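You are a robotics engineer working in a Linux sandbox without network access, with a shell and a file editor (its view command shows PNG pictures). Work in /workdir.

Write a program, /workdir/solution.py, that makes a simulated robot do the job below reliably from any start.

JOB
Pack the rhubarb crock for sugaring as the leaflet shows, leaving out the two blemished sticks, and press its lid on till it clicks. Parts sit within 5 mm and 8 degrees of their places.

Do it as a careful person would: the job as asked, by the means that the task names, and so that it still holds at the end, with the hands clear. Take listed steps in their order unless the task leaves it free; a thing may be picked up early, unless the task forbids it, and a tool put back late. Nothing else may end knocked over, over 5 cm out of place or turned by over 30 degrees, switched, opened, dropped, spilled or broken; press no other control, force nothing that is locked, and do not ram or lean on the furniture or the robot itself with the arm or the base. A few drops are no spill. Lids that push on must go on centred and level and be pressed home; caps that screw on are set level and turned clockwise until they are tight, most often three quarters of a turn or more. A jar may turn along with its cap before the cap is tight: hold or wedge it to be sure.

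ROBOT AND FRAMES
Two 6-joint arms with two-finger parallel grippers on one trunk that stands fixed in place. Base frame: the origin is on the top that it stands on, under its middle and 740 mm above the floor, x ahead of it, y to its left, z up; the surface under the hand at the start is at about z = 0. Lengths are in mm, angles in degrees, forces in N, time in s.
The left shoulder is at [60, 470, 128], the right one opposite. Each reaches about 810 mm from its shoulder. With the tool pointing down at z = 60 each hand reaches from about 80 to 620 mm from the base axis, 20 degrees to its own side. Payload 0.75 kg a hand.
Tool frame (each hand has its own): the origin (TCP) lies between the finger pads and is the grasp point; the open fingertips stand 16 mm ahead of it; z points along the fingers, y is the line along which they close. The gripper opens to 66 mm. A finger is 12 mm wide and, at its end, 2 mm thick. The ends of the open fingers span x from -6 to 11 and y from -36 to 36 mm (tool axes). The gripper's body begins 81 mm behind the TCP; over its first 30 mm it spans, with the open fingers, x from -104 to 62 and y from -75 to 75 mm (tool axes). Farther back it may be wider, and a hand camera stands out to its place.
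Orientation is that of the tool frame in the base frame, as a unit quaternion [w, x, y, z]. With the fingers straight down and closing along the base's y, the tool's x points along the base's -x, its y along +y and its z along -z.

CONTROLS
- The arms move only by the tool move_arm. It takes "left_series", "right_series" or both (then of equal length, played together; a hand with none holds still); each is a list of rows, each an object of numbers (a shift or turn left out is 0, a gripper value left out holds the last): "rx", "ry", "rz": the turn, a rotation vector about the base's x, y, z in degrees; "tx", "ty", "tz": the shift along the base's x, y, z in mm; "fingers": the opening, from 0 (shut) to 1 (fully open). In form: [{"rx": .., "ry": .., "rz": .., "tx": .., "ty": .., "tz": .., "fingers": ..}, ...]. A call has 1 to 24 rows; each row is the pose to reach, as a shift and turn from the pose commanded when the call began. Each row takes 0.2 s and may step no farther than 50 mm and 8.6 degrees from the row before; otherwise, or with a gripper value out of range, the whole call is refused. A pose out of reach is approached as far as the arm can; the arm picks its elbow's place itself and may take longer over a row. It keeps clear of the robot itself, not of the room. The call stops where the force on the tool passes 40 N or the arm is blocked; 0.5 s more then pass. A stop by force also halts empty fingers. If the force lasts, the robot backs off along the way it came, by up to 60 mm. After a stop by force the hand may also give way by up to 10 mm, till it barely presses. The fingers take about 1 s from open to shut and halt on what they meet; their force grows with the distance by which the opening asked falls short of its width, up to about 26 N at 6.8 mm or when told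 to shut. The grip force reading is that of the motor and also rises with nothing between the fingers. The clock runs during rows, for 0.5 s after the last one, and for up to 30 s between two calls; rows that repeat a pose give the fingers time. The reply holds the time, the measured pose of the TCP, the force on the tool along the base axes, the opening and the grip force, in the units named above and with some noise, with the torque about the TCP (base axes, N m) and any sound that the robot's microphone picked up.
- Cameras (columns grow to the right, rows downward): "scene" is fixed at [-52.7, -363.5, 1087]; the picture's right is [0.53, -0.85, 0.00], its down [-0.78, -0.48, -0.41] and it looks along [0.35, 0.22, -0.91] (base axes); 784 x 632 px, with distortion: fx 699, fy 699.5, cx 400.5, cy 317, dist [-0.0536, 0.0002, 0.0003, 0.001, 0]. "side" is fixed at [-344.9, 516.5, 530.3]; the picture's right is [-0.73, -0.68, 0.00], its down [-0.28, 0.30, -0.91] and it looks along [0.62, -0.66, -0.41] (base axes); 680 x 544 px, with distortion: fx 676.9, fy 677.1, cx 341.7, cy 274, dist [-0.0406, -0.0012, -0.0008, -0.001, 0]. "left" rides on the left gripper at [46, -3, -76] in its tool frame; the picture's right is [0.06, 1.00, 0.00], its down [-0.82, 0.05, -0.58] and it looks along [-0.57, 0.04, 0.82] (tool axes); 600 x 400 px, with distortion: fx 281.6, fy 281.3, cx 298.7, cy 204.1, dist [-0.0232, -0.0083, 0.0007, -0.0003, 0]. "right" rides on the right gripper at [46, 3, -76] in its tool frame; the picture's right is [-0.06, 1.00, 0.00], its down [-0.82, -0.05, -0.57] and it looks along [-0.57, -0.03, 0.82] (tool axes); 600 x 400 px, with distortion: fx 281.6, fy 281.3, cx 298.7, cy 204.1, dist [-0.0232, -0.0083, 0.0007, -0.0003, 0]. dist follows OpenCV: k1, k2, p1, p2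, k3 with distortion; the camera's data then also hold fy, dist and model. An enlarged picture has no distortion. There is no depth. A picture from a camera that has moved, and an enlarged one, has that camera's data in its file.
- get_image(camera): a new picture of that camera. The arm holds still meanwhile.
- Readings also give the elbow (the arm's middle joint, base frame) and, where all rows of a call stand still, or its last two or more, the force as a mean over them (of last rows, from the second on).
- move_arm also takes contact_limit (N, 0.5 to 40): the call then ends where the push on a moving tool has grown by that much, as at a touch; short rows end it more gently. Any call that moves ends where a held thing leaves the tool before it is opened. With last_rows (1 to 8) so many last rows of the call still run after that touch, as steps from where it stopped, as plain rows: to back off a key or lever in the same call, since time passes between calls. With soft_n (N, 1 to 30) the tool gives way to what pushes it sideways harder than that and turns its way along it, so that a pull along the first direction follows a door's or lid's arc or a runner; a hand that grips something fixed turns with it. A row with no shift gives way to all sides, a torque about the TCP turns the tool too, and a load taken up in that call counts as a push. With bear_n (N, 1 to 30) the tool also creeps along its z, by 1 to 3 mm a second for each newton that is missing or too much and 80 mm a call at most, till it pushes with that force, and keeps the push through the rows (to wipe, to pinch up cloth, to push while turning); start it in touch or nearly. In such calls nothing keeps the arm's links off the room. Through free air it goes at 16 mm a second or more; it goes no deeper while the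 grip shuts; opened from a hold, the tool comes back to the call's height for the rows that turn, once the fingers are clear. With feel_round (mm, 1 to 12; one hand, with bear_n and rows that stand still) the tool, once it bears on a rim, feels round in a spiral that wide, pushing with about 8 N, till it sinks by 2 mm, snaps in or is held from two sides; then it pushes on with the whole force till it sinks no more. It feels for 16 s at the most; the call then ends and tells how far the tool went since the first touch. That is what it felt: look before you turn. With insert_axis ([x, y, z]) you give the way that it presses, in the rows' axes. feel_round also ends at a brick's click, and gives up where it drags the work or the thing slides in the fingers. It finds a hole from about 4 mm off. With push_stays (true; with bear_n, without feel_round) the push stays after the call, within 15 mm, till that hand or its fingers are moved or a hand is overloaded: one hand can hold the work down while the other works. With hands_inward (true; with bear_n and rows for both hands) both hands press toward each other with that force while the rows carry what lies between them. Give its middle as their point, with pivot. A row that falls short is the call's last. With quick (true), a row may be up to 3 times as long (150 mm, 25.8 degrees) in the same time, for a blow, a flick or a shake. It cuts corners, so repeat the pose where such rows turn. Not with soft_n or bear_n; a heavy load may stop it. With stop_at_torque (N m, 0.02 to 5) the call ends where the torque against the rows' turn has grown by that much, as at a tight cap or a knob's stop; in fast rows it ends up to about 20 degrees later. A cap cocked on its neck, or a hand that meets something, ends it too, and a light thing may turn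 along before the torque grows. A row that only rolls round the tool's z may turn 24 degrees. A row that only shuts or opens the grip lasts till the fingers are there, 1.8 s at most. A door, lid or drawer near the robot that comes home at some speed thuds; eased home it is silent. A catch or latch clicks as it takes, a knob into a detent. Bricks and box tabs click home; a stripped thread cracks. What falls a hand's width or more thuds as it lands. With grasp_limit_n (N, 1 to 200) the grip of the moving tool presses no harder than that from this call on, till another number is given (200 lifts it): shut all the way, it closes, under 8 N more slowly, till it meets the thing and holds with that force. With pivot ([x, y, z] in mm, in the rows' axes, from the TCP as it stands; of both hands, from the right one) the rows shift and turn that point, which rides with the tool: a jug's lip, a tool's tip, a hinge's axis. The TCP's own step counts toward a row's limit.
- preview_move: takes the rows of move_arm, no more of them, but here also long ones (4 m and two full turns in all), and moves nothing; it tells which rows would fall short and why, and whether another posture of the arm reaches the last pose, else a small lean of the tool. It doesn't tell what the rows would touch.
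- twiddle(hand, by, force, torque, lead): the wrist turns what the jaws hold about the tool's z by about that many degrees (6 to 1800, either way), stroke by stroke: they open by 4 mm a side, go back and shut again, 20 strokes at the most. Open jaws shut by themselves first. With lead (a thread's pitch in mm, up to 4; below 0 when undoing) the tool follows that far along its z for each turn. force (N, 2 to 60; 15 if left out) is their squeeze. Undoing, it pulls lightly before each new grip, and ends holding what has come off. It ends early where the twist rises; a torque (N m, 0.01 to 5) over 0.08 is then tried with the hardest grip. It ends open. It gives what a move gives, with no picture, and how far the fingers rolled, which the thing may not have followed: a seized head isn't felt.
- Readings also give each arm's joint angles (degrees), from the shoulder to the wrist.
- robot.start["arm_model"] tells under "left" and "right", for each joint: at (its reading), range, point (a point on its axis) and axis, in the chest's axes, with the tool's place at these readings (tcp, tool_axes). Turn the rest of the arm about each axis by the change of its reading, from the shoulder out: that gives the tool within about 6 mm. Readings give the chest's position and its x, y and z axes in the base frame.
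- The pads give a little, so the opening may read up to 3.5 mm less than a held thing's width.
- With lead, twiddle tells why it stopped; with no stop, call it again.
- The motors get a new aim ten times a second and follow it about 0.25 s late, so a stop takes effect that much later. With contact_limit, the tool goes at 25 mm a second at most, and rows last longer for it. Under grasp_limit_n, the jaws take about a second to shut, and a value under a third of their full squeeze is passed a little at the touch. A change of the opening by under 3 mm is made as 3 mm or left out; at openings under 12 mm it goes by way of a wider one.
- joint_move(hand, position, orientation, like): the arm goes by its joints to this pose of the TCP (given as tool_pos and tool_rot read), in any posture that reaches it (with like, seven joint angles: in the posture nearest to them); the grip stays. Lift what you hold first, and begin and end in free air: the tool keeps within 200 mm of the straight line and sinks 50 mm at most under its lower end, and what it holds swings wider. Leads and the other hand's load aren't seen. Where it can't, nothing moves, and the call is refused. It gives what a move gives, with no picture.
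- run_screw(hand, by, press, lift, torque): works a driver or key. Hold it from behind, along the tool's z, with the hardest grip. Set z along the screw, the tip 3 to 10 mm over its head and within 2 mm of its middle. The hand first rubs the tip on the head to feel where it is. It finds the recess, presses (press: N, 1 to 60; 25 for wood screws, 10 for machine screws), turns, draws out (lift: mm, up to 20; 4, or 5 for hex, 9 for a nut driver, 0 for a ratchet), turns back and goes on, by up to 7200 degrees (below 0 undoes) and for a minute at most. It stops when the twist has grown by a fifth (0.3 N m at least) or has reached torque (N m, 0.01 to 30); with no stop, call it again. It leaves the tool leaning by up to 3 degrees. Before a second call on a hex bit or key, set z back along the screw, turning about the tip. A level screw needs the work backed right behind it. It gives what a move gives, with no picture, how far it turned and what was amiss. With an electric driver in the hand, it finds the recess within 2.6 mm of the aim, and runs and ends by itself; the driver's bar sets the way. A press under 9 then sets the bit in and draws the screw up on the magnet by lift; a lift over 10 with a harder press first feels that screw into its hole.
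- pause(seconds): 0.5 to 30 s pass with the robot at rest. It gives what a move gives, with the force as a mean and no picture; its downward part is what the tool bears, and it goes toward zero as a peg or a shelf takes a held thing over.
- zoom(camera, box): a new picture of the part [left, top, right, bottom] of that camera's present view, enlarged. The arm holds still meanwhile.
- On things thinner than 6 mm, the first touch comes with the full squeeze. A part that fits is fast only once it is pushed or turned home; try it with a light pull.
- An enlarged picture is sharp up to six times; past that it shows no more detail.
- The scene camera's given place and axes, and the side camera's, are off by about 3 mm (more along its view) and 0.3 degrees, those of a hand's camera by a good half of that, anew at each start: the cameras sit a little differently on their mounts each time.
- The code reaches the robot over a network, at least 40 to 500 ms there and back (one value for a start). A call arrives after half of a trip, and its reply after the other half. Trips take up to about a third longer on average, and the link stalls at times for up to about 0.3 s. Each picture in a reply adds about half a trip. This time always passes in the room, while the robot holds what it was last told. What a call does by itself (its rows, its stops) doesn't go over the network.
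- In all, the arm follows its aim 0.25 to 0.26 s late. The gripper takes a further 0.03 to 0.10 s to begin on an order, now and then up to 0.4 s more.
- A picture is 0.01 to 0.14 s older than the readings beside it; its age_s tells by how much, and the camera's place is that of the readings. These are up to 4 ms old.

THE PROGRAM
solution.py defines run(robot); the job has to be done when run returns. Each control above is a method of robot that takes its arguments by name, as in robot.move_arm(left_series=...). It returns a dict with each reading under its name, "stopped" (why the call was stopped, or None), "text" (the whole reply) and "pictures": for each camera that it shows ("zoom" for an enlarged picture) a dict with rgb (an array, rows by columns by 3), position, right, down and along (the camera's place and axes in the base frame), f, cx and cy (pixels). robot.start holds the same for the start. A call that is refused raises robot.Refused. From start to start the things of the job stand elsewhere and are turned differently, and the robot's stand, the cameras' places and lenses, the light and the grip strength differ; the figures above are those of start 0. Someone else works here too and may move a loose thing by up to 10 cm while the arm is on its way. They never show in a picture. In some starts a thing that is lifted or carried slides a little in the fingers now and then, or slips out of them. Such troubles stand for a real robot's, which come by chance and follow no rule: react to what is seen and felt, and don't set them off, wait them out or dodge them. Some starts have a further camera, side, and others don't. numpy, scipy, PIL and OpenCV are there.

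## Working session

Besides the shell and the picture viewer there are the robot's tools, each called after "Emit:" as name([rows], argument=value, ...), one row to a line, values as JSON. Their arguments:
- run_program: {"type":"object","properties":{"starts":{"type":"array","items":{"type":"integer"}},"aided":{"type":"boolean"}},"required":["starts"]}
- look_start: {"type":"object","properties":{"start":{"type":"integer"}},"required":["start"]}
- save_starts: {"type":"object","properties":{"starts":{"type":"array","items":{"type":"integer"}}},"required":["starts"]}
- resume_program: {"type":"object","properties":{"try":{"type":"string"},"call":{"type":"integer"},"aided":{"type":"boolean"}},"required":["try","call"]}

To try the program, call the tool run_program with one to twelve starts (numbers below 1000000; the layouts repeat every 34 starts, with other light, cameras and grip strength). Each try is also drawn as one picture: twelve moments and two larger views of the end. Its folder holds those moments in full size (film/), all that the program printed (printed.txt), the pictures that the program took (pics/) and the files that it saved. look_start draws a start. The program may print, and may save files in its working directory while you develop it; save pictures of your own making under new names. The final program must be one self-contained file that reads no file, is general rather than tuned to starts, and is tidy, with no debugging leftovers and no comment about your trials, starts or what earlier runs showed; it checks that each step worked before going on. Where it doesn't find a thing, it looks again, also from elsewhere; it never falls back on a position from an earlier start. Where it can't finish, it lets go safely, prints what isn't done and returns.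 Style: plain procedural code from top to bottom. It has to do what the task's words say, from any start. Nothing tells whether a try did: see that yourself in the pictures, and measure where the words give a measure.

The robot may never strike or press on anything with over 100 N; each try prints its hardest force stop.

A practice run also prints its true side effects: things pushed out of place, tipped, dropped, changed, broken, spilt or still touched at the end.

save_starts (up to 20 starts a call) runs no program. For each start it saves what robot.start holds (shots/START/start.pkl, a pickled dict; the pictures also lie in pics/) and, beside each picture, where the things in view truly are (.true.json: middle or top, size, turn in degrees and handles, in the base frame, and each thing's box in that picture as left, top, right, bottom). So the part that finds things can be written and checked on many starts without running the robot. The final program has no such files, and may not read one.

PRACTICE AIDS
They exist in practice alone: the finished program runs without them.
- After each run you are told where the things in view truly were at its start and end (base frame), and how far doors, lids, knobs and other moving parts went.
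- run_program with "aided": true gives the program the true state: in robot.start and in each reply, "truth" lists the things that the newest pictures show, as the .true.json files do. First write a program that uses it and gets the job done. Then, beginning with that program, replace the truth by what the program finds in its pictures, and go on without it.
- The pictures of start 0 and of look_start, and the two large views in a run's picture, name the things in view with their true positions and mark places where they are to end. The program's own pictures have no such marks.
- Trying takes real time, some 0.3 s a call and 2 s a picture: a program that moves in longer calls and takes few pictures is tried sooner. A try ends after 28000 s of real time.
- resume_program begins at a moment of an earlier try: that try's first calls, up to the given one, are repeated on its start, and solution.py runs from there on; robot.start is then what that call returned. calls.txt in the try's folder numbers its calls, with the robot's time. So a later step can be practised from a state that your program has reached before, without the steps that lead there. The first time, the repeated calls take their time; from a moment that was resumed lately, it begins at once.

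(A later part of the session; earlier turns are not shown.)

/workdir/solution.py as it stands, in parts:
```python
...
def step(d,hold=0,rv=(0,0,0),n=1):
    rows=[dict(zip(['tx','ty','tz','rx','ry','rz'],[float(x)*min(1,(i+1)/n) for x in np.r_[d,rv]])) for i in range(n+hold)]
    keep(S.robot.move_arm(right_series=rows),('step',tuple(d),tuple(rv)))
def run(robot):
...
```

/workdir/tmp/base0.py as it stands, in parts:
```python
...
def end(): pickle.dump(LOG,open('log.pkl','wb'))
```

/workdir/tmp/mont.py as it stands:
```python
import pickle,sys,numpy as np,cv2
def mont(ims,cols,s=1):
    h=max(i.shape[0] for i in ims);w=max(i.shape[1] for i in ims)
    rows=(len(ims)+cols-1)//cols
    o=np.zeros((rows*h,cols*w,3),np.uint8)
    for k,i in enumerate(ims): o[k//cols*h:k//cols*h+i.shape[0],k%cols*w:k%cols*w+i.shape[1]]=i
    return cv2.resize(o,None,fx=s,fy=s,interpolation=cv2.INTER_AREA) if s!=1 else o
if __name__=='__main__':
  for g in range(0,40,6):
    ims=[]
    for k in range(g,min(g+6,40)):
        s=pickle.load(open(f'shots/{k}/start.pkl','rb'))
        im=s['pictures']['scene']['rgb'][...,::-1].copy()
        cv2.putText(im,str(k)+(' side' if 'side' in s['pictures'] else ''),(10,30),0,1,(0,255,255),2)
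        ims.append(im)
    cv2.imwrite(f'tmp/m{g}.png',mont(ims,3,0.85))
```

View /workdir/tmp/a.png

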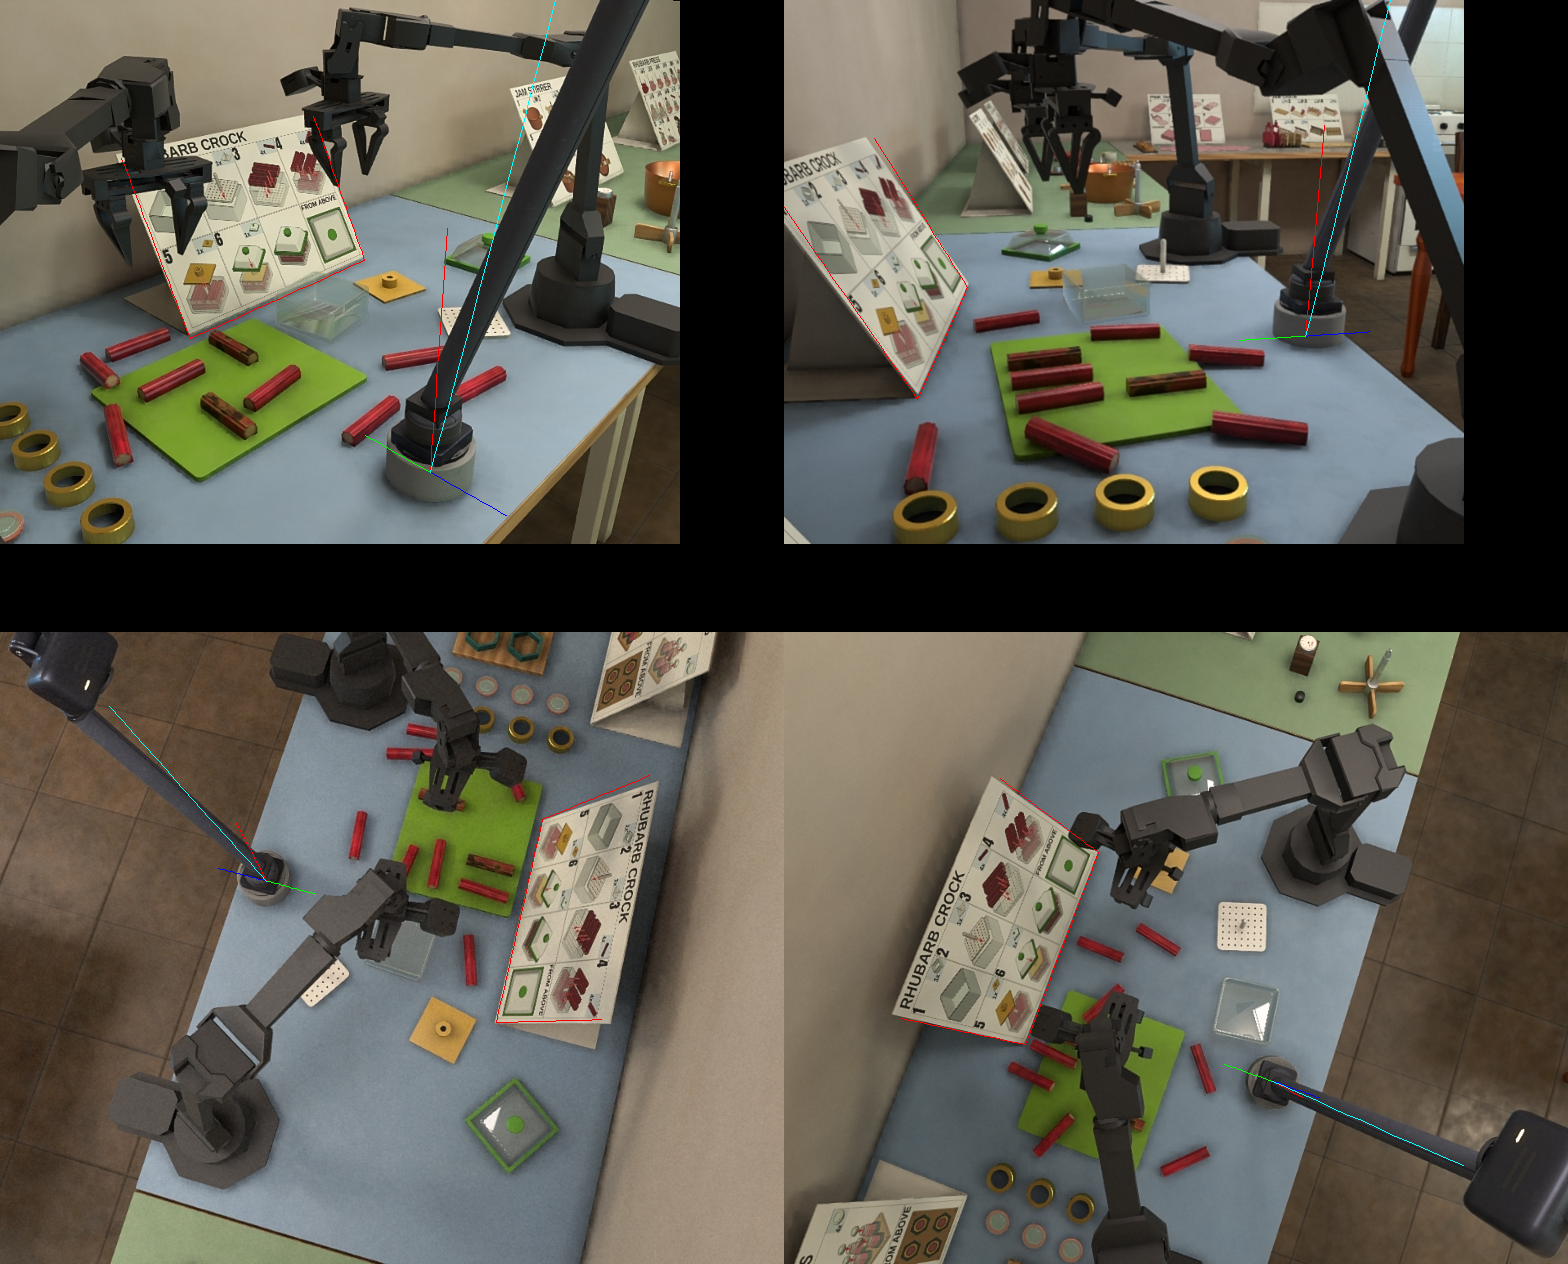

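```bash
cd /workdir; mkdir -p src; cat > src/10_head.py <<'E'
"""Packs the rhubarb crock: drain grid, two crossed layers of four sound sticks, weight, lid.

Lengths are in mm and angles in degrees. Poses are 4 x 4 matrices in the base frame. The
pose of a part lies at the middle of its underside. The arms' readings are off by several
mm and degrees, so each arm's errors are first fitted to pictures from its hand camera.
"""
from types import SimpleNamespace

import cv2
import numpy as np
from scipy.optimize import least_squares
from scipy.spatial.transform import Rotation

# Parts.
CROCK_WIDTH, CROCK_HEIGHT, CROCK_WALL, CROCK_FLOOR = 113.0, 56.0, 3.5, 4.0
GRID_WIDTH, GRID_THICK, GRID_PITCH, STEM_TOP, STEM_RADIUS = 99.0, 6.0, 13.0, 70.0, 5.0
STICK_LENGTH, STICK_WIDTH, STICK_HEIGHT = 97.0, 21.0, 18.0
WEIGHT_WIDTH, WEIGHT_THICK, HUB_TOP, HUB_RADIUS = 94.0, 4.0, 21.0, 14.0
LID_WIDTH, LID_SKIRT, KNOB_TOP, KNOB_RADIUS = 121.0, 12.0, 58.0, 15.0
BOARD_LENGTH, BOARD_WIDTH, BOARD_THICK = 290.0, 250.0, 8.0

# Robot.
FULL_OPENING, TIP = 66.0, 16.0
DOWN = np.diag([-1.0, 1.0, -1.0, 1.0])
JOINT_LOW = np.array([-170.0, -98.0, 14.0, -100.0, 8.0, -167.0])
JOINT_HIGH = np.array([170.0, 66.0, 168.0, 100.0, 121.0, 167.0])

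# What is known of the robot and the bench; run() fills it in.
W = SimpleNamespace()


class Trouble(Exception):
    """A step that did not work."""


E
cat > src/20_geom.py <<'E'
# ---------------------------------------------------------------- geometry

def frame(rot=None, pos=(0, 0, 0)):
    pose = np.eye(4)
    if rot is not None:
        pose[:3, :3] = rot
    pose[:3, 3] = pos
    return pose


def shift(x=0.0, y=0.0, z=0.0):
    return frame(None, (x, y, z))


def turn(x=0.0, y=0.0, z=0.0):
    """The turn by a rotation vector."""
    return frame(cv2.Rodrigues(np.radians(np.array([x, y, z], float)))[0])


def upright(x, y, z, yaw):
    return shift(x, y, z) @ turn(z=yaw)


def inverse(pose):
    return frame(pose[:3, :3].T, -pose[:3, :3].T @ pose[:3, 3])


def carry(pose, points):
    return np.asarray(points, float) @ pose[:3, :3].T + pose[:3, 3]


def nudged(pose, step):
    """The pose, shifted by step[:3] and turned on the spot by step[3:], in base axes."""
    return frame(turn(*step[3:])[:3, :3] @ pose[:3, :3], pose[:3, 3] + step[:3])


def gap(start, end):
    """The step that nudges start to end."""
    rot = Rotation.from_matrix(end[:3, :3] @ start[:3, :3].T).as_rotvec(degrees=True)
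    return np.r_[end[:3, 3] - start[:3, 3], rot]


def yaw_of(pose):
    return np.degrees(np.arctan2(pose[1, 0], pose[0, 0]))


def tilt_of(pose):
    return np.degrees(np.arccos(min(1.0, abs(pose[2, 2]))))


def wrap(angle, period=360.0):
    return (angle + period / 2) % period - period / 2


def apart(a, b):
    """The level distance between two poses."""
    return np.linalg.norm(a[:2, 3] - b[:2, 3])


def outline(length, width, radius, z, steps=5):
    """The corners of a level, rounded rectangle, anticlockwise."""
    points = []
    for k, (sx, sy) in enumerate(((1, 1), (-1, 1), (-1, -1), (1, -1))):
        for a in np.radians(90 * k + np.linspace(0, 90, steps)):
            points.append((sx * (length / 2 - radius) + radius * np.cos(a),
                           sy * (width / 2 - radius) + radius * np.sin(a), z))
    return np.array(points)


def slab(length, width, radius, low, high):
    return np.vstack([outline(length, width, radius, low), outline(length, width, radius, high)])


E
cat > src/30_arm.py <<'E'
# ---------------------------------------------------------------- arm model

# How far the true arm may differ from its model: six joint zeros, the sag of three joints
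# (degrees per N m), the shoulder's place and tilt, two link lengths, the hand's place on
# the wrist, and the camera's place and turn on the hand.
ERROR_SPREAD = np.r_[1.0, 1.0, 1.0, 2.0, 2.0, 4.0, 0.1, 0.15, 0.4, 4.0, 4.0, 3.0, 0.3, 0.3,
                     1.5, 1.5, 1.5, 1.5, 2.5, 1.2, 1.2, 1.2, 0.15, 0.15, 0.15]
NO_ERROR = np.zeros(len(ERROR_SPREAD))


def new_arm(name):
    start = W.robot.start
    model = start['arm_model'][name]
    shoulder, elbow, wrist = (np.array(model['point'][k]) for k in (1, 3, 5))
    side = np.sign(model['axis'][0][2])
    upper = elbow - shoulder
    outward = np.radians(side * model['at'][0])
    lean = np.degrees(np.arctan2(upper[:2] @ (np.cos(outward), np.sin(outward)), upper[2]))
    arm = SimpleNamespace(
        name=name, shoulder=shoulder + start['chest position'], bend=lean - model['at'][1],
        upper=np.linalg.norm(upper), fore=np.linalg.norm(wrist - elbow),
        hand=np.linalg.norm(np.array(model['tcp']) - wrist),
        error=NO_ERROR.copy(), sightings=[], load=None, opening=FULL_OPENING)
    arm.aim = read_pose(arm)
    arm.mount = inverse(arm.aim) @ camera_pose(start['pictures'][name])
    return arm


def read_pose(arm):
    w, x, y, z = W.reply[arm.name + '_tool_rot']
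    return frame(Rotation.from_quat([x, y, z, w]).as_matrix(), W.reply[arm.name + '_tool_pos'])


def tool_at(arm, joints, error=NO_ERROR):
    """Forward kinematics, with the arm's errors if they are given."""
    levers = np.sin(np.radians([joints[1] + arm.bend, joints[1] + joints[2],
                                joints[1] + joints[2] + joints[4]]))
    q = joints + error[:6]
    q[[1, 2, 4]] += error[6:9] * (np.array([[5.4, 3.2, 0.7], [0, 3.2, 0.7], [0, 0, 0.7]]) @ levers)
    return (shift(*(arm.shoulder + error[9:12])) @ turn(*error[12:14]) @ turn(z=q[0])
            @ turn(y=q[1] + arm.bend) @ shift(z=arm.upper + error[14])
            @ turn(y=q[2] - arm.bend) @ shift(z=arm.fore + error[15])
            @ turn(z=q[3]) @ turn(y=q[4]) @ turn(z=q[5])
            @ shift(error[16], error[17], arm.hand + error[18]))


def joints_for(arm, pose):
    """Inverse kinematics, elbow up; out of reach the elbow comes out straight."""
    x, y, z = pose[:3, 3] - arm.hand * pose[:3, 2] - arm.shoulder
    out = np.hypot(x, y)
    cosine = (out ** 2 + z ** 2 - arm.upper ** 2 - arm.fore ** 2) / (2 * arm.upper * arm.fore)
    fold = np.arccos(np.clip(cosine, -1, 1))
    rise = np.arctan2(out, z) - np.arctan2(arm.fore * np.sin(fold), arm.upper + arm.fore * np.cos(fold))
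    waist, rise, fold = np.degrees([np.arctan2(y, x), rise, fold])
    r = (turn(z=waist) @ turn(y=rise + fold)).T @ pose
    wrist = np.degrees([np.arctan2(r[1, 2], r[0, 2]), np.arccos(np.clip(r[2, 2], -1, 1)),
                        np.arctan2(r[2, 1], -r[2, 0])])
    return np.r_[waist, rise - arm.bend, fold + arm.bend, wrist]


def true_of(arm, reading):
    return tool_at(arm, joints_for(arm, reading), arm.error)


def tool_pose(arm):
    return true_of(arm, read_pose(arm))


def reading_for(arm, pose):
    """What the arm reads when its tool truly is at the pose."""
    reading = pose
    for _ in range(3):
        joints = joints_for(arm, reading)
        reading = pose @ inverse(tool_at(arm, joints, arm.error)) @ tool_at(arm, joints)
    return reading


def joint_room(arm, pose):
    """Degrees left to the nearest joint limit; below zero the pose is out of reach."""
    joints = joints_for(arm, pose) - arm.error[:6]
    low = JOINT_LOW + [0, 0, arm.bend, 0, 0, 0]
    return min((joints - low).min(), (JOINT_HIGH - joints).min())


def camera_mount(arm, error):
    return nudged(arm.mount, error[19:25])


E
python3 - <<'E'
import pickle,glob,numpy as np
from types import SimpleNamespace
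exec(''.join(open(f).read() for f in sorted(glob.glob('/workdir/src/[123]*.py'))))
np.set_printoptions(precision=2,suppress=True,linewidth=180)
camera_pose=lambda p:frame(np.c_[p['right'],p['down'],p['along']],p['position'])
for k in (2,5):
  W.robot=SimpleNamespace(start=pickle.load(open(f'/workdir/shots/{k}/start.pkl','rb'))); W.reply=W.robot.start
  for n in ('left','right'):
    a=new_arm(n); print(n,a.shoulder,a.bend,a.upper,a.fore,a.hand,joints_for(a,a.aim),W.reply[n+'_joint angles'],gap(a.aim,tool_at(a,joints_for(a,a.aim))),a.mount[:3,3],Rotation.from_matrix(a.mount[:3,:3]).as_rotvec(degrees=True))
L=pickle.load(open('/workdir/runs/006_start2/log.pkl','rb'))
c=shift(300,-150,180)@DOWN;o=[]
for tag,r in L[2:]:
    if tag[0]=='step': c=nudged(c,np.r_[tag[1],tag[2]])
    W.reply=r; o.append(joints_for(a,c)-joints_for(a,read_pose(a)))
print(np.percentile(o,[0,10,50,90,100],axis=0)); print(np.array(o)[[7,10,17,20,30,40,53,63,75,80,83]])
E
```

```text
left [ 59.9 470.  127.9] 11.220616728551484 305.86227292688454 299.98884979278813 199.73009287536016 [-54.09  29.75  42.8    0.11 108.37 -53.71] [54.1, 29.8, 0.0, 42.7, 0.0, 108.5, 53.7] [ 0. -0. -0. -0. -0. -0.] [ 46.99  -2.11 -76.06] [-28.06 -26.34  83.65]
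right [  59.9 -470.   127.9] 11.226441687530823 305.8906503965102 299.9543465262672 199.72536143414536 [41.75 11.55 75.82  0.03 93.53 41.53] [41.8, 11.5, 0.0, 75.9, 0.0, 93.5, 41.5] [-0.  0.  0. -0.  0.  0.] [ 46.21   3.22 -76.39] [-26.87 -28.58  90.19]
left [ 59.9 469.9 128. ] 11.22722235273547 305.85190860937917 299.98874978905457 199.72904145366545 [-52.13  17.1   68.14   0.04  95.74 -51.9 ] [52.1, 17.1, 0.0, 68.1, 0.1, 95.8, 51.8] [ 0. -0.  0. -0. -0. -0.] [ 45.45  -2.91 -75.9 ] [-27.99 -26.44  83.67]
right [  59.9 -470.1  128. ] 11.224936196354003 305.8651009840776 299.99263324288484 199.72566184644376 [51.25 12.08 75.33  0.01 93.49 50.8 ] [51.3, 12.0, 0.0, 75.5, 0.0, 93.5, 50.8] [ 0.  0. -0.  0. -0.  0.] [ 46.55   2.05 -76.47] [-26.83 -28.58  90.3 ]
[[-0.48 -0.88 -0.69  0.1  -1.1  -0.51]
 [-0.33 -0.6  -0.4   0.21 -0.64 -0.28]
 [-0.19  0.42 -0.15  0.3  -0.3  -0.13]
 [-0.    0.77  0.36  0.36 -0.12 -0.01]
 [ 0.07  1.05  0.88  0.41  0.03  0.12]]
[[-0.17  0.63 -0.42  0.3  -0.42 -0.09]
 [-0.21  0.53 -0.26  0.3  -0.48 -0.12]
 [-0.21 -0.59  0.07  0.27 -0.41 -0.13]
 [-0.18 -0.58  0.22  0.21 -0.5  -0.09]
 [-0.13  0.55 -0.25  0.35 -0.19 -0.05]
 [-0.3   0.5  -0.21  0.35 -0.17 -0.23]
 [-0.04  0.2  -0.08  0.3  -0.33 -0.06]
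 [-0.15  0.46 -0.21  0.37  0.03 -0.2 ]
 [-0.19  0.88 -0.08  0.24 -0.34 -0.14]
 [-0.19  1.   -0.3   0.24 -0.25 -0.16]
 [-0.25 -0.39 -0.37  0.25 -0.34 -0.28]]
```

```bash
cd /workdir; cat > tmp/tips.py <<'E'
import pickle,glob,numpy as np,cv2
from types import SimpleNamespace
exec(''.join(open(f).read() for f in sorted(glob.glob('/workdir/src/[123]*.py'))))
np.set_printoptions(precision=2,suppress=True,linewidth=180)
camera_pose=lambda p:frame(np.c_[p['right'],p['down'],p['along']],p['position'])
for n in ('left','right'):
  M=[];U=[];V=[]
  for k in range(40):
    W.robot=SimpleNamespace(start=pickle.load(open(f'/workdir/shots/{k}/start.pkl','rb'))); W.reply=W.robot.start
    a=new_arm(n); p=W.reply['pictures'][n]
    m=W.reply['arm_model'][n]; T=frame(np.array(m['tool_axes']).T,np.array(m['tcp'])+W.reply['chest position'])
    mt=inverse(T)@camera_pose(p)
    M.append(np.r_[mt[:3,3],Rotation.from_matrix(mt[:3,:3]).as_rotvec(degrees=True),p['f'],p['cx'],p['cy']])
    big=cv2.resize(p['rgb'],None,fx=4,fy=4,interpolation=cv2.INTER_CUBIC)
    d=(big.max(2)<62).astype(np.uint8); d=cv2.morphologyEx(d,cv2.MORPH_OPEN,np.ones((7,7),np.uint8))
    ys,xs=np.nonzero(d); uv=(np.c_[xs,ys]-1.5)/4
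    K=np.array([[p['f'],0,p['cx']],[0,p['fy'],p['cy']],[0,0,1]])
    sel=(uv[:,1]>115)&(uv[:,1]<190)&(np.abs(uv[:,0]-300)<125); uv=uv[sel]
    r=np.c_[cv2.undistortPoints(uv[:,None],K,np.array(p['dist'],float))[:,0],np.ones(len(uv))]
    o=[];o2=[]
    for s in (-1,1):
        rr=r[r[:,0]*s>0]; t=rr[np.argmin(rr[:,1]+s*rr[:,0]*.8)]
        o+=list(t[:2]*100); w=mt[:3,:3]@t; o2+=list((mt[:3,3]+w*(16-mt[2,3])/w[2])[:2])
    U.append(o);V.append(o2)
  M=np.array(M);U=np.array(U);V=np.array(V)
  mad=lambda x:1.48*np.median(np.abs(x-np.median(x,0)),0)
  print(n,'mount',M.mean(0),M.std(0)); print(' in cam',np.median(U,0),mad(U),' in tool via given',np.median(V,0),mad(V))
E
python3 tmp/tips.py
```

```text
left mount [ 46.5   -2.7  -75.8  -28.09 -26.45  83.62 281.6  298.7  204.1 ] [0.61 0.61 0.18 0.05 0.05 0.05 0.   0.   0.  ]
 in cam [-15.56 -25.9   32.92 -20.58] [16.94  8.04  3.85  2.92]  in tool via given [ 11.43 -15.79   8.65  32.18] [ 6.79 17.28  2.45  3.4 ]
right mount [ 46.43   2.86 -76.49 -26.88 -28.52  90.2  281.6  298.7  204.1 ] [0.59 0.5  0.21 0.05 0.05 0.05 0.   0.   0.  ]
 in cam [-33.53 -19.92  34.15 -24.25] [1.49 0.99 2.13 1.59]  in tool via given [  7.47 -33.14   8.06  33.73] [0.95 1.49 1.69 2.33]
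```

```bash
cd /workdir; python3 - <<'E'
import pickle,numpy as np,cv2,sys
sys.path.insert(0,'tmp')
from mont import mont
ims=[]
for n in ('left','right'):
  for k in (1,2,5,7,8,11,12,15):
    p=pickle.load(open(f'/workdir/shots/{k}/start.pkl','rb'))['pictures'][n]
    im=np.hstack([p['rgb'][125:185,175:225],p['rgb'][125:185,375:425]])[...,::-1]
    im=cv2.resize((255*(im/255.)**.6).astype(np.uint8),None,fx=4,fy=4,interpolation=cv2.INTER_CUBIC)
    im[::40,::2]=(0,0,255); im[::2,::40]=(0,0,255); ims.append(im)
cv2.imwrite('tmp/a.png',mont(ims,4))
E
```

```text
(no output)
```

View /workdir/tmp/a.png

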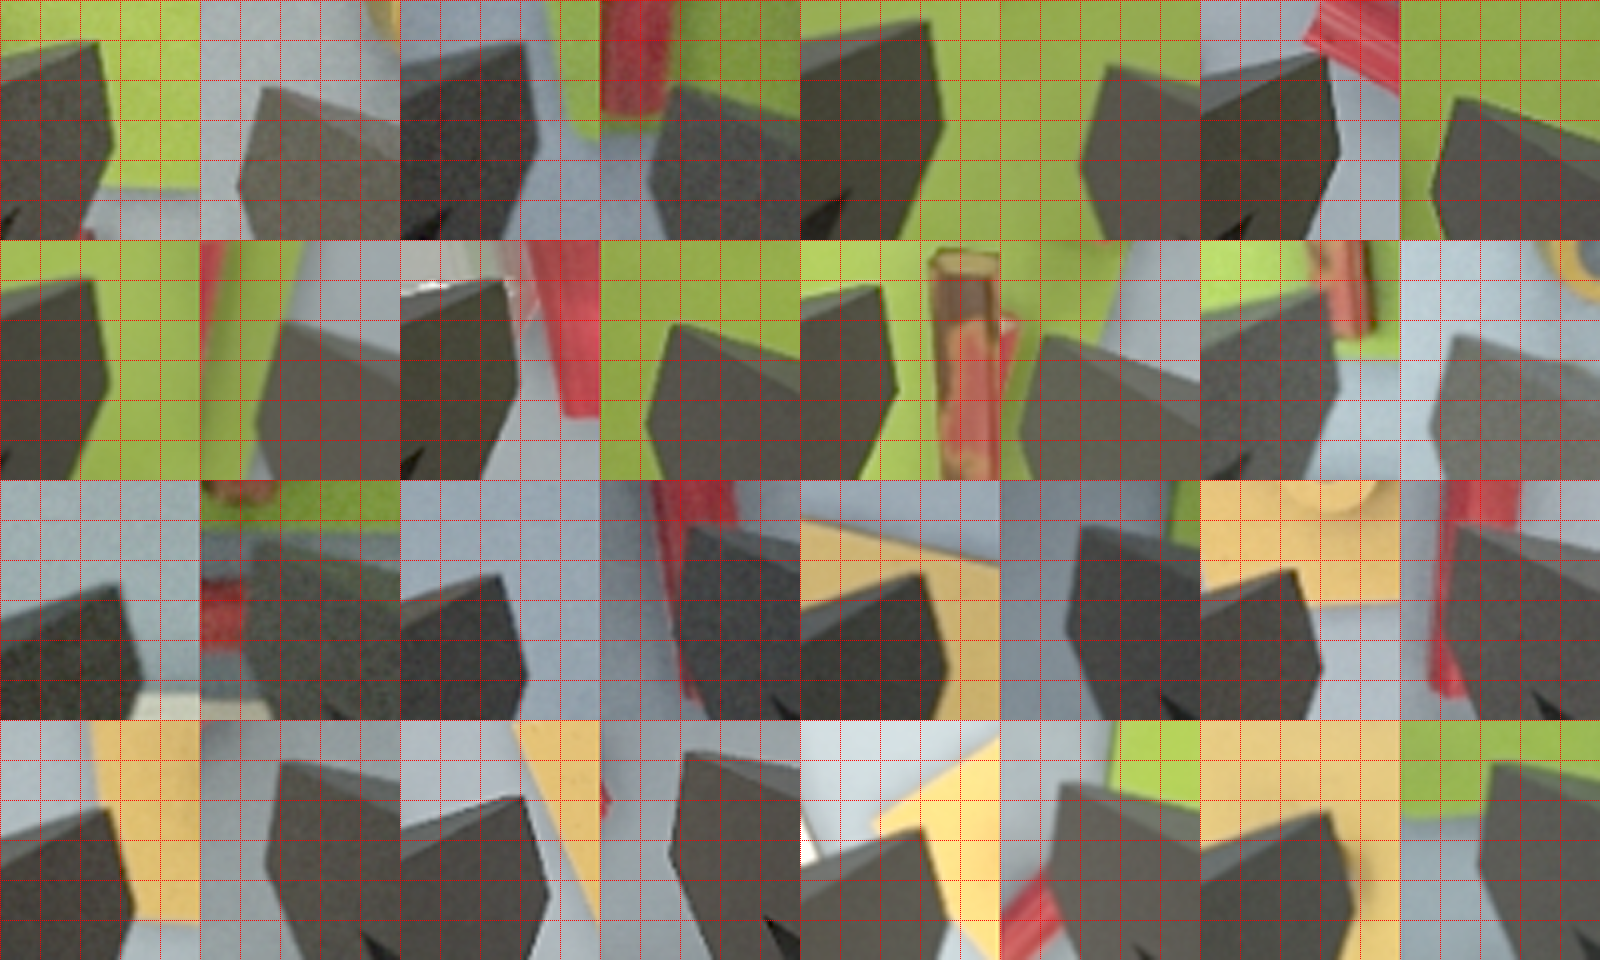

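```bash
cd /workdir; cat > src/40_motion.py <<'E'
# ---------------------------------------------------------------- motion

# Friction lets each joint lag its aim by up to this many degrees.
JOINT_PLAY = np.array([0.15, 0.65, 0.35, 0.15, 0.18, 0.12])
ROW_KEYS = ('tx', 'ty', 'tz', 'rx', 'ry', 'rz')


def lean_of(pose):
    """The level rotation vector that takes a tool pointing down to the pose's direction."""
    axis = np.cross([0, 0, -1], pose[:3, 2])
    size = np.linalg.norm(axis)
    return axis * np.degrees(np.arctan2(size, -pose[2, 2])) / max(size, 1e-9)


def polar(arm, pose):
    """Bearing, radius and height round the shoulder, the lean, and the roll from the bearing."""
    x, y = pose[:2, 3] - arm.shoulder[:2]
    bearing, lean = np.degrees(np.arctan2(y, x)), lean_of(pose)
    roll = wrap(yaw_of(turn(*-lean) @ pose @ DOWN) - bearing)
    return np.r_[bearing, np.hypot(x, y), pose[2, 3], lean[:2], roll]


def from_polar(arm, p):
    place = arm.shoulder[:2] + p[1] * np.array([np.cos(np.radians(p[0])), np.sin(np.radians(p[0]))])
    return shift(*place, p[2]) @ turn(p[3], p[4]) @ turn(z=p[0] + p[5]) @ DOWN


def line(start, end, stride=20.0):
    """Poses along a straight line."""
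    step = gap(start, end)
    count = int(max(1, np.ceil(np.linalg.norm(step[:3]) / stride), np.ceil(np.linalg.norm(step[3:]) / 5)))
    return [nudged(start, step * (k + 1) / count) for k in range(count)]


def arc(arm, start, end):
    """Poses round the shoulder, easing in and out; the wrist never rolls through its stop."""
    a, b = polar(arm, start), polar(arm, end)
    shift_mm = np.linalg.norm([np.radians(b[0] - a[0]) * max(a[1], b[1]), b[1] - a[1], b[2] - a[2]])
    turn_deg = np.linalg.norm([b[3] - a[3], b[4] - a[4], b[0] + b[5] - a[0] - a[5]])
    count = int(max(2, np.ceil(shift_mm / 36) + 2, np.ceil(turn_deg / 7.2) + 2))
    speed = np.minimum(np.minimum(np.arange(count), np.arange(count)[::-1]) + 1, 3)
    return [from_polar(arm, a + (b - a) * s) for s in np.cumsum(speed) / speed.sum()]


def send(arm, rows, **options):
    W.reply = W.robot.move_arm(**{arm.name + '_series': rows}, **options)
    return W.reply['stopped']


def follow(arm, poses, opening=None, **options):
    """Moves the tool through true poses, taking up the joints' play. Returns why it stopped."""
    for first in range(0, len(poses), 24):
        start = read_pose(arm)
        joints = begun = joints_for(arm, start)
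        ahead, rows = np.zeros(6), []
        for pose in poses[first:first + 24]:
            before, joints = joints, joints_for(arm, reading_for(arm, pose))
            way = np.sign(joints - before)
            wanted = way * np.maximum(0.75 * JOINT_PLAY - way * arm.lag, 0)
            ahead = np.where(np.abs(joints - before) > 0.04, wanted, ahead)
            row = dict(zip(ROW_KEYS, map(float, gap(start, tool_at(arm, joints + ahead)))))
            if opening is not None:
                row['fingers'] = opening / FULL_OPENING
            rows.append(row)
        stopped = send(arm, rows, **options)
        missed = joints + ahead - joints_for(arm, read_pose(arm))
        arm.lag = np.zeros(6) if stopped else np.clip(arm.lag + missed, -JOINT_PLAY, JOINT_PLAY)
        if stopped:
            return stopped
    return None


def settle(arm, goal, within=0.7, tries=6):
    """Corrects the tool's pose until it is at the goal; gives up where something resists."""
    for attempt in range(tries + 1):
        miss = gap(tool_pose(arm), goal)
        if np.hypot(*miss[:2]) < within and abs(miss[2]) < 1.5 * within and np.abs(miss[3:]).max() < within:
            return True
        if attempt < tries and follow(arm, line(tool_pose(arm), goal)):
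            break
    return False


def slide(arm, goal, stride=20.0, opening=None, **options):
    return follow(arm, line(tool_pose(arm), goal, stride), opening, **options)


def width(arm):
    return W.reply[arm.name + '_width']


def set_fingers(arm, opening, **options):
    send(arm, [{'fingers': opening / FULL_OPENING}], **options)
    return width(arm)


E
sed -i 's/error=NO_ERROR.copy(), sightings=\[\], load=None, opening=FULL_OPENING)/error=NO_ERROR.copy(), lag=np.zeros(6), sightings=[], load=None)/; /arm.aim = read_pose(arm)/d; s/arm.mount = inverse(arm.aim) @ camera_pose/arm.mount = inverse(read_pose(arm)) @ camera_pose/' src/30_arm.py
sed -i 's/joints = begun = joints_for/joints = joints_for/' src/40_motion.py
cat > src/50_pics.py <<'E'
# ---------------------------------------------------------------- pictures

def camera_pose(picture):
    axes = np.c_[picture['right'], picture['down'], picture['along']]
    return frame(Rotation.from_matrix(axes).as_matrix(), picture['position'])


def view_of(picture, arm=None):
    """An undistorted picture with its camera's true pose and its colour measures."""
    lens = np.array([[picture['f'], 0, picture['cx']],
                     [0, picture.get('fy', picture['f']), picture['cy']], [0, 0, 1]])
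    rgb = np.ascontiguousarray(picture['rgb'])
    if picture.get('dist') is not None:
        rgb = cv2.undistort(rgb, lens, np.array(picture['dist'], float))
    view = SimpleNamespace(rgb=rgb.astype(np.float32), lens=lens, pose=camera_pose(picture), arm=arm,
                           clear=np.ones(rgb.shape[:2], np.uint8))
    soft = np.log(cv2.GaussianBlur(view.rgb, (0, 0), 0.8) + 5)
    view.red, view.blue, view.light = soft[..., 0] - soft[..., 1], soft[..., 2] - soft[..., 1], soft[..., 1]
    if arm:
        view.joints = joints_for(arm, view.pose @ inverse(arm.mount))
        place_camera(view)
        for side in (-1, 1):
            hide(view, carry(view.tool, finger_corners(side, width(arm) - 2)))
    return view


def place_camera(view):
    view.tool = tool_at(view.arm, view.joints, view.arm.error)
    view.pose = view.tool @ camera_mount(view.arm, view.arm.error)


def project(view, points, camera=None):
    seen = carry(inverse(view.pose if camera is None else camera), points) @ view.lens.T
    return seen[..., :2] / np.maximum(seen[..., 2:], 1.0)


def ground(view, pixels, z):
    """Where the pixels' rays meet the level z."""
    pixels = np.atleast_2d(pixels)
    rays = np.c_[pixels, np.ones(len(pixels))] @ np.linalg.inv(view.lens).T @ view.pose[:3, :3].T
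    return view.pose[:3, 3] + rays * (z - view.pose[2, 3]) / rays[:, 2:]


def silhouette(view, points):
    mask = np.zeros_like(view.clear)
    hull = cv2.convexHull(np.clip(project(view, points), -2e4, 2e4).astype(np.int32))
    return cv2.fillConvexPoly(mask, hull, 1)


def hide(view, points):
    """Marks the part of the picture that a convex thing covers."""
    view.clear[silhouette(view, points) > 0] = 0


def look(source, points=None):
    """A picture from an arm's or a fixed camera, enlarged on the points if they are given."""
    arm = None if isinstance(source, str) else source
    name = arm.name if arm else source
    if points is None:
        return view_of(W.robot.get_image(camera=name)['pictures'][name], arm)
    first = W.robot.start['pictures'][name]
    pose = tool_pose(arm) @ camera_mount(arm, arm.error) if arm else camera_pose(first)
    seen = carry(inverse(pose), points)
    seen = seen[:, :2] / np.maximum(seen[:, 2:], 1.0)
    seen *= 1 + first.get('dist', [0])[0] * np.minimum((seen ** 2).sum(1, keepdims=True), 2)
    pixels = seen * first['f'] + (first['cx'], first['cy'])
    size = np.array(first['rgb'].shape[1::-1])
    low, high = np.clip(pixels.min(0), 0, size), np.clip(pixels.max(0), 0, size)
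    span = size * np.clip(((high - low) / size).max(), 1 / 6, 0.98)
    corner = np.clip((low + high - span) / 2, 0, size - span)
    box = [int(v) for v in np.r_[corner, corner + span]]
    return view_of(W.robot.zoom(camera=name, box=box)['pictures']['zoom'], arm)


def sample(image, pixels):
    pixels = np.asarray(pixels, np.float32)
    return cv2.remap(image, pixels[..., 0], pixels[..., 1], cv2.INTER_LINEAR)


def colour(view, kind):
    """The pixels that have the colour of a kind of part."""
    red, blue = view.red, view.blue
    if kind == 'stick':
        mask = red > 0.4
    elif kind == 'weight':
        mask = (red - blue > 0.35) & (red > 0.0) & (red < 0.45)
    elif kind == 'grid':
        mask = (red - blue > -0.04) & (red < 0.3) & (blue > -0.35) & (view.light > np.median(view.light))
    else:
        mask = (blue < -0.35) & (red < -0.08)
    return mask.astype(np.float32)


# ---------------------------------------------------------------- fitting shapes to pictures

STICK_SECTION = np.array([(9.0, 0), (10.5, 4), (10.5, 10), (8.5, 15), (3, 18),
                          (-3, 18), (-8.5, 15), (-10.5, 10), (-10.5, 4), (-9.0, 0)])
HOLES = np.array([(i * GRID_PITCH, j * GRID_PITCH, GRID_THICK)
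                  for i in range(-3, 4) for j in range(-3, 4) if i or j])
PLATES = {'grid': (GRID_WIDTH, GRID_WIDTH, 9.0, GRID_THICK),
          'weight': (WEIGHT_WIDTH, WEIGHT_WIDTH, 1.0, WEIGHT_THICK),
          'lid': (LID_WIDTH, LID_WIDTH, 1.0, LID_SKIRT),
          'board': (BOARD_LENGTH, BOARD_WIDTH, 12.0, BOARD_THICK)}
LEVEL = np.array([50.0, 50.0, 0, 0, 0, 30.0])


def plate_edges(kind, eye):
    """Points on a plate's silhouette as seen from the eye, and the edges' directions there."""
    length, breadth, radius, height = PLATES[kind]
    points, ways = [], []
    for k in range(4):
        side = turn(z=90 * k)
        out, half = ((length, breadth) if k % 2 == 0 else (breadth, length))
        z = 0.0 if eye @ side[:3, 0] > out / 2 else height
        along = np.linspace(-1, 1, 24) * (half / 2 - radius - 3)
        points.append(carry(side, np.c_[np.full(24, out / 2), along, np.full(24, z)]))
        ways.append(np.tile(side[:3, 1], (24, 1)))
    return np.vstack(points), np.vstack(ways)


def stick_edges(eye):
    """The same for the red skin of a stick, which lies along its x axis."""
    a, b = STICK_SECTION, np.roll(STICK_SECTION, -1, 0)
    facing = np.cross(np.c_[eye[1:] - a, 0 * a[:, 0]], np.c_[b - a, 0 * a[:, 0]])[:, 2] > 0
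    along = np.linspace(-1, 1, 24) * (STICK_LENGTH / 2 - 2)
    points, ways = [], []
    for k in range(len(a)):
        if facing[k] != facing[k - 1]:
            points += [(x, *a[k]) for x in along]
            ways += [(-1 if facing[k] else 1, 0, 0)] * len(along)
        if facing[k]:
            for end in (-1, 1):
                points += [(end * STICK_LENGTH / 2, *(a[k] + s * (b[k] - a[k]))) for s in (0.25, 0.75)]
                ways += [(0, *(-end * (b[k] - a[k]) / np.linalg.norm(b[k] - a[k])))] * 2
    return np.array(points), np.array(ways)


def edge_normals(view, pose, points, ways):
    """The points' pixels, the outward normals there, and the pixels to a millimetre."""
    world = carry(pose, points)
    pixels = project(view, world)
    along = project(view, carry(pose, points + ways)) - pixels
    along /= np.linalg.norm(along, axis=1, keepdims=True) + 1e-9
    depth = (world - view.pose[:3, 3]) @ view.pose[:3, 2]
    return pixels, np.c_[-along[:, 1], along[:, 0]], view.lens[0, 0] / np.maximum(depth, 1.0)


def trace_edges(view, kind, pose, mask, reach):
    """Finds the mask's border within reach mm of the part's expected silhouette."""
    eye = carry(inverse(pose), view.pose[:3, 3])
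    points, ways = stick_edges(eye) if kind == 'stick' else plate_edges(kind, eye)
    pixels, normals, scale = edge_normals(view, pose, points, ways)
    steps = np.linspace(-1, 1, 61) * np.maximum(reach * scale, 3)[:, None]
    rays = pixels[:, None] + steps[..., None] * normals[:, None]
    inside = sample(mask, rays)
    clear = sample(view.clear.astype(np.float32), rays) > 0.99
    leaves = (inside[:, :-1] >= 0.5) & (inside[:, 1:] < 0.5) & clear[:, :-1] & clear[:, 1:]
    nearest = np.where(leaves, np.abs(np.arange(60) - 29.5), np.inf).argmin(1)
    rows = np.arange(len(points))
    found = leaves[rows, nearest]
    met = (rays[rows, nearest] + rays[rows, nearest + 1]) / 2
    return SimpleNamespace(view=view, points=points[found], pixels=met[found], normals=normals[found],
                           scale=scale[found], expected=max(clear[:, 30].sum(), 0.4 * len(points)))


def find_holes(view, pose):
    """Matches the grid's holes to the dark dots in the picture."""
    pixels, _, scale = edge_normals(view, pose, HOLES, np.tile([1.0, 0, 0], (len(HOLES), 1)))
    size = 2 * int(3.5 * scale.max()) + 3
    around = cv2.morphologyEx(view.light, cv2.MORPH_CLOSE, np.ones((size, size), np.uint8))
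    _, _, boxes, middles = cv2.connectedComponentsWithStats((around - view.light > 0.3).astype(np.uint8))
    area = boxes[:, 4] / np.median(scale) ** 2
    middles = middles[(area > 3) & (area < 22) & (boxes[:, 4] > 0.55 * boxes[:, 2] * boxes[:, 3])]
    middles = np.vstack([middles, [-1e3, -1e3]])
    distance = np.linalg.norm(pixels[:, None] - middles, axis=2)
    found = (distance.min(1) < 4 * scale) & (sample(view.clear, pixels[None])[0] > 0)
    return SimpleNamespace(view=view, points=np.repeat(HOLES[found], 2, 0),
                           pixels=np.repeat(middles[distance.argmin(1)][found], 2, 0),
                           normals=np.tile(np.eye(2), (found.sum(), 1)),
                           scale=np.repeat(scale[found], 2), expected=2 * len(HOLES))


def misfit(sighting, pose, camera=None):
    """How far, in mm, each matched point lies from where the pose puts it."""
    pixels = project(sighting.view, carry(pose, sighting.points), camera)
    return ((pixels - sighting.pixels) * sighting.normals).sum(1) / sighting.scale


def solve_pose(sighting, guess, freedom, noise):
    """The best pose near the guess; freedom is the spread of its six shifts and turns."""
    def moved(x):
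        return guess @ nudged(np.eye(4), x * freedom)

    def residuals(x):
        return np.r_[misfit(sighting, moved(x)) / noise, x]

    return moved(least_squares(residuals, np.zeros(6), loss='soft_l1', diff_step=None, max_nfev=30).x)


def fit_part(view, kind, guess, freedom=LEVEL, reach=8.0):
    """Refines a part's pose from its outline. Returns the pose, the share of the outline
    that agrees with it, and the matched points."""
    mask, pose = cv2.GaussianBlur(colour(view, kind), (0, 0), 0.7), guess
    for gate in (reach, reach, reach / 2, 2.0):
        sighting = trace_edges(view, kind, pose, mask, gate)
        if len(sighting.points) < 12:
            return guess, 0.0, sighting
        pose = solve_pose(sighting, guess, freedom, max(gate / 8, 0.4))
    if kind == 'grid':
        for _ in range(2):
            holes = find_holes(view, pose)
            if len(holes.points) >= 30:
                sighting, pose = holes, solve_pose(holes, guess, freedom, 0.2)
    limit = np.maximum(1.0, 1.2 / sighting.scale)
    return pose, (np.abs(misfit(sighting, pose)) < limit).sum() / sighting.expected, sighting


def calibrate(arm):
    """Fits the arm's errors, and the places of the parts that it saw, to all its sightings."""
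    marks = list({id(s.mark): s.mark for s in arm.sightings}.values())
    count = len(ERROR_SPREAD)
    spread = np.concatenate([ERROR_SPREAD] + [mark.freedom for mark in marks])

    def poses(x):
        steps = (x * spread)[count:].reshape(-1, 6)
        return {id(mark): nudged(mark.guess, step) for mark, step in zip(marks, steps)}

    def residuals(x):
        error, placed, out = x[:count] * ERROR_SPREAD, poses(x), [x]
        mount = camera_mount(arm, error)
        for s in arm.sightings:
            miss = misfit(s, placed[id(s.mark)], tool_at(arm, s.view.joints, error) @ mount)
            out.append(miss / np.sqrt(1 + np.abs(miss) / s.noise) / s.noise * np.sqrt(12 / len(miss)))
        return np.concatenate(out)

    start = np.r_[arm.error / ERROR_SPREAD, np.zeros(6 * len(marks))]
    x = least_squares(residuals, start, method='lm', max_nfev=12 * len(start)).x
    arm.error = x[:count] * ERROR_SPREAD
    for mark in marks:
        mark.pose = poses(x)[id(mark)]
    for s in arm.sightings:
        place_camera(s.view)


E
cat > src/55_body.py <<'E'
# ---------------------------------------------------------------- the hand's shape

FINGER_X = 2.3
# Up a finger from its tip: height, half width, and the inner and outer face's setback.
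FINGER_PROFILE = np.array([(0, 6, 0, 2), (30, 18, 2, 15), (45, 24, 3.5, 21), (60, 31, 4.5, 25), (76, 34, 5, 27)])


def finger_corners(side, opening):
    return np.array([(FINGER_X + end * half, side * (opening / 2 + back), TIP - height)
                     for height, half, *backs in FINGER_PROFILE for back in backs for end in (-1, 1)])


E
cat > tmp/dev.py <<'E'
# development helpers
import pickle, time, os
LOG=[]
def say(*a):
    with open('dev.txt','a') as f: print(*a,file=f)
np.set_printoptions(precision=2,suppress=True,linewidth=200)
class Spy:
    def __init__(s,r): s._r=r; s.start=r.start; s.Refused=r.Refused; s.n=0; s.truth={}
    def __getattr__(s,name):
        f=getattr(s._r,name)
        def g(**k):
            r=f(**k); s.n+=1
            if r.get('truth'): s.truth=r['truth']
            LOG.append((s.n,name,k,{a:b for a,b in r.items() if a!='pictures'}))
            return r
        return g
_view_of=view_of
VIEWS=[]
def view_of(picture,arm=None):
    v=_view_of(picture,arm)
    q={k:x for k,x in picture.items() if k!='rgb'}
    q.update(jpg=cv2.imencode('.jpg',np.ascontiguousarray(picture['rgb'][...,::-1]),[1,98])[1],call=getattr(W.robot,'n',0),arm=arm.name if arm else None,reply={a:b for a,b in W.reply.items() if a not in('pictures','truth','text')})
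    if arm: q.update(error=arm.error.copy(),mount=arm.mount,load=None if arm.load is None else dict(vars(arm.load)))
    import inspect
    q['where']=[f.function for f in inspect.stack()[1:5]]
    VIEWS.append(q); v.index=len(VIEWS)-1
    return v
def dump():
    pickle.dump(dict(log=LOG,views=VIEWS,start={a:b for a,b in W.robot.start.items() if a!='pictures'}),open('log.pkl','wb'))
def truth(n,src=None):
    return [upright(t['centre'][0],t['centre'][1],t['foot_top_z'][0],t['yaw']) for t in (src or W.robot.start['truth']) if t['name']==n]
def ps(T): return np.r_[T[:3,3],yaw_of(T),tilt_of(T)]
E
cat > tmp/exp1.py <<'E'
def goto(arm,T,**k):
    s=follow(arm,arc(arm,tool_pose(arm),T),**k)
    if s: say('stopped',s)
def viewpose(arm,P,yaw,z,ahead=14,side=0):
    T=upright(P[0],P[1],z,yaw)@shift(46-(z+76-P[2])*np.tan(np.radians(ahead)),side,0)@DOWN
    return T
def body(robot):
    W.robot=Spy(robot); W.reply=robot.start
    R=new_arm('right'); L=new_arm('left')
    g=truth('drain grid')[0]; c=truth('glass crock')[0]
    goto(L,upright(330,450,250,0)@DOWN)
    mark=SimpleNamespace(guess=g,pose=g,freedom=np.array([1,1,0,0,0,.5]))
    az=polar(R,g@DOWN)[0]
    for roll,z in ((0,170),(110,150),(-110,190),(-50,130)):
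        T=viewpose(R,g[:3,3],az+roll,z,20); goto(R,T)
        v=look(R,carry(g,slab(150,150,1,0,6)))
        p,q,s=fit_part(v,'grid',mark.pose,np.array([50,50,10,4,4,30.]),25)
        s.mark=mark; s.noise=.15; R.sightings.append(s); t=time.process_time(); calibrate(R)
        say('grid',gap(g,p),q,len(s.points),time.process_time()-t,[round(float(np.std(misfit(s,mark.pose))),2) for s in R.sightings]); say(R.error)
    # crock pictures
    az=polar(R,c@DOWN)[0]
    cy=az+wrap(yaw_of(c)-az,90)
    for roll,side in ((0,0),(-90,80)):
        goto(R,viewpose(R,c[:3,3]+[0,0,56],cy+roll,200,16,side)); look(R,carry(c,slab(135,135,1,0,56)))
    # finger depth: closed fingers 15 mm from the wall, then lengthwise
    for yaw in (cy,cy+90):
        T=upright(c[0,3],c[1,3],0,cy)@shift(0,38 if yaw==cy else 33,0)@turn(z=yaw-cy)@shift(FINGER_X,0,0)
        goto(R,shift(z=110)@T@DOWN,opening=0)
        for zt in (60,45,35,25,15):
            G=shift(z=zt+TIP)@T@DOWN; slide(R,G); ok=settle(R,G)
            v=look('side',carry(c,slab(140,140,1,0,70)))
            say(zt,ok,gap(tool_pose(R),G),W.robot.n,[t for t in W.robot.truth if t['name']=='glass crock'],W.reply['right_force'])
        slide(R,shift(z=110)@T@DOWN)
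        c=(truth('glass crock',W.robot.truth) or [c])[0]
    s=truth('sound rhubarb stick')[1]
    goto(R,upright(s[0,3],s[1,3],130,yaw_of(s))@shift(-150,0,0)@DOWN,opening=66)
    slide(R,upright(s[0,3],s[1,3],50,yaw_of(s))@shift(-150,0,0)@DOWN)
    look(R,carry(s,slab(110,30,1,0,18)))
def run(robot):
    try: body(robot)
    finally: dump()
E
cat > mk.sh <<'E'
#!/bin/sh
cd /workdir; cat src/*.py "$@" > solution.py; python3 -m py_compile solution.py
E
chmod +x mk.sh; ./mk.sh tmp/dev.py tmp/exp1.py
```

```text
(no output)
```

Emit:
run_program(starts=[2], aided=true)

```text
start 2: the program ran to its end; ended at 107 s after 70 calls; force stops 0; side effects: none; picture: runs/007_start2/film.png
truly, at the start (base frame, mm): glass crock middle [278.0, -151.0, 28.0], turned -77.0 degrees; drain grid middle [150.0, -316.0, 35.0], turned 78.0 degrees; sound rhubarb stick middle [165.0, 254.0, 14.0], turned 162.0 degrees; sound rhubarb stick middle [266.0, -13.0, 17.0], turned -2.0 degrees; sound rhubarb stick middle [147.0, 76.0, 13.0], turned 171.0 degrees; sound rhubarb stick middle [504.0, 251.0, 9.0], turned -88.0 degrees; sound rhubarb stick middle [360.0, 261.0, 16.0], turned -36.0 degrees; sound rhubarb stick middle [366.0, 165.0, 17.0], turned 11.0 degrees; sound rhubarb stick middle [373.0, 112.0, 17.0], turned 7.0 degrees; sound rhubarb stick middle [433.0, -101.0, 9.0], turned 16.0 degrees; crock weight middle [350.0, -317.0, 11.0], turned -92.0 degrees; crock lid middle [372.0, -524.0, 29.0], turned -35.0 degrees; blemished rhubarb stick middle [381.0, 58.0, 17.0], turned 7.0 degrees; rhubarb board middle [311.0, 103.0, 4.0], turned -82.0 degrees; blemished rhubarb stick middle [241.0, 148.0, 17.0], turned 6.0 degrees; rhubarb crock leaflet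 middle [614.0, -101.0, 133.0], turned -93.0 degrees
truly, at the end (base frame, mm): glass crock middle [277.0, -144.0, 28.0], turned -77.0 degrees; drain grid middle [150.0, -316.0, 35.0], turned 78.0 degrees; sound rhubarb stick middle [165.0, 254.0, 14.0], turned 162.0 degrees; sound rhubarb stick middle [266.0, -13.0, 17.0], turned -2.0 degrees; sound rhubarb stick middle [147.0, 76.0, 13.0], turned 171.0 degrees; sound rhubarb stick middle [504.0, 251.0, 9.0], turned -88.0 degrees; sound rhubarb stick middle [360.0, 261.0, 16.0], turned -36.0 degrees; sound rhubarb stick middle [366.0, 165.0, 17.0], turned 11.0 degrees; sound rhubarb stick middle [373.0, 112.0, 17.0], turned 7.0 degrees; sound rhubarb stick middle [433.0, -101.0, 9.0], turned 16.0 degrees; crock weight middle [350.0, -317.0, 11.0], turned -92.0 degrees; crock lid middle [372.0, -524.0, 29.0], turned -35.0 degrees; blemished rhubarb stick middle [241.0, 148.0, 17.0], turned 6.0 degrees; rhubarb board middle [311.0, 103.0, 4.0], turned -82.0 degrees; glass jar lid middle [311.0, 430.0, 8.0], turned -90.0 degrees; glass jar lid middle [387.0, 430.0, 8.0], turned -90.0 degrees
```

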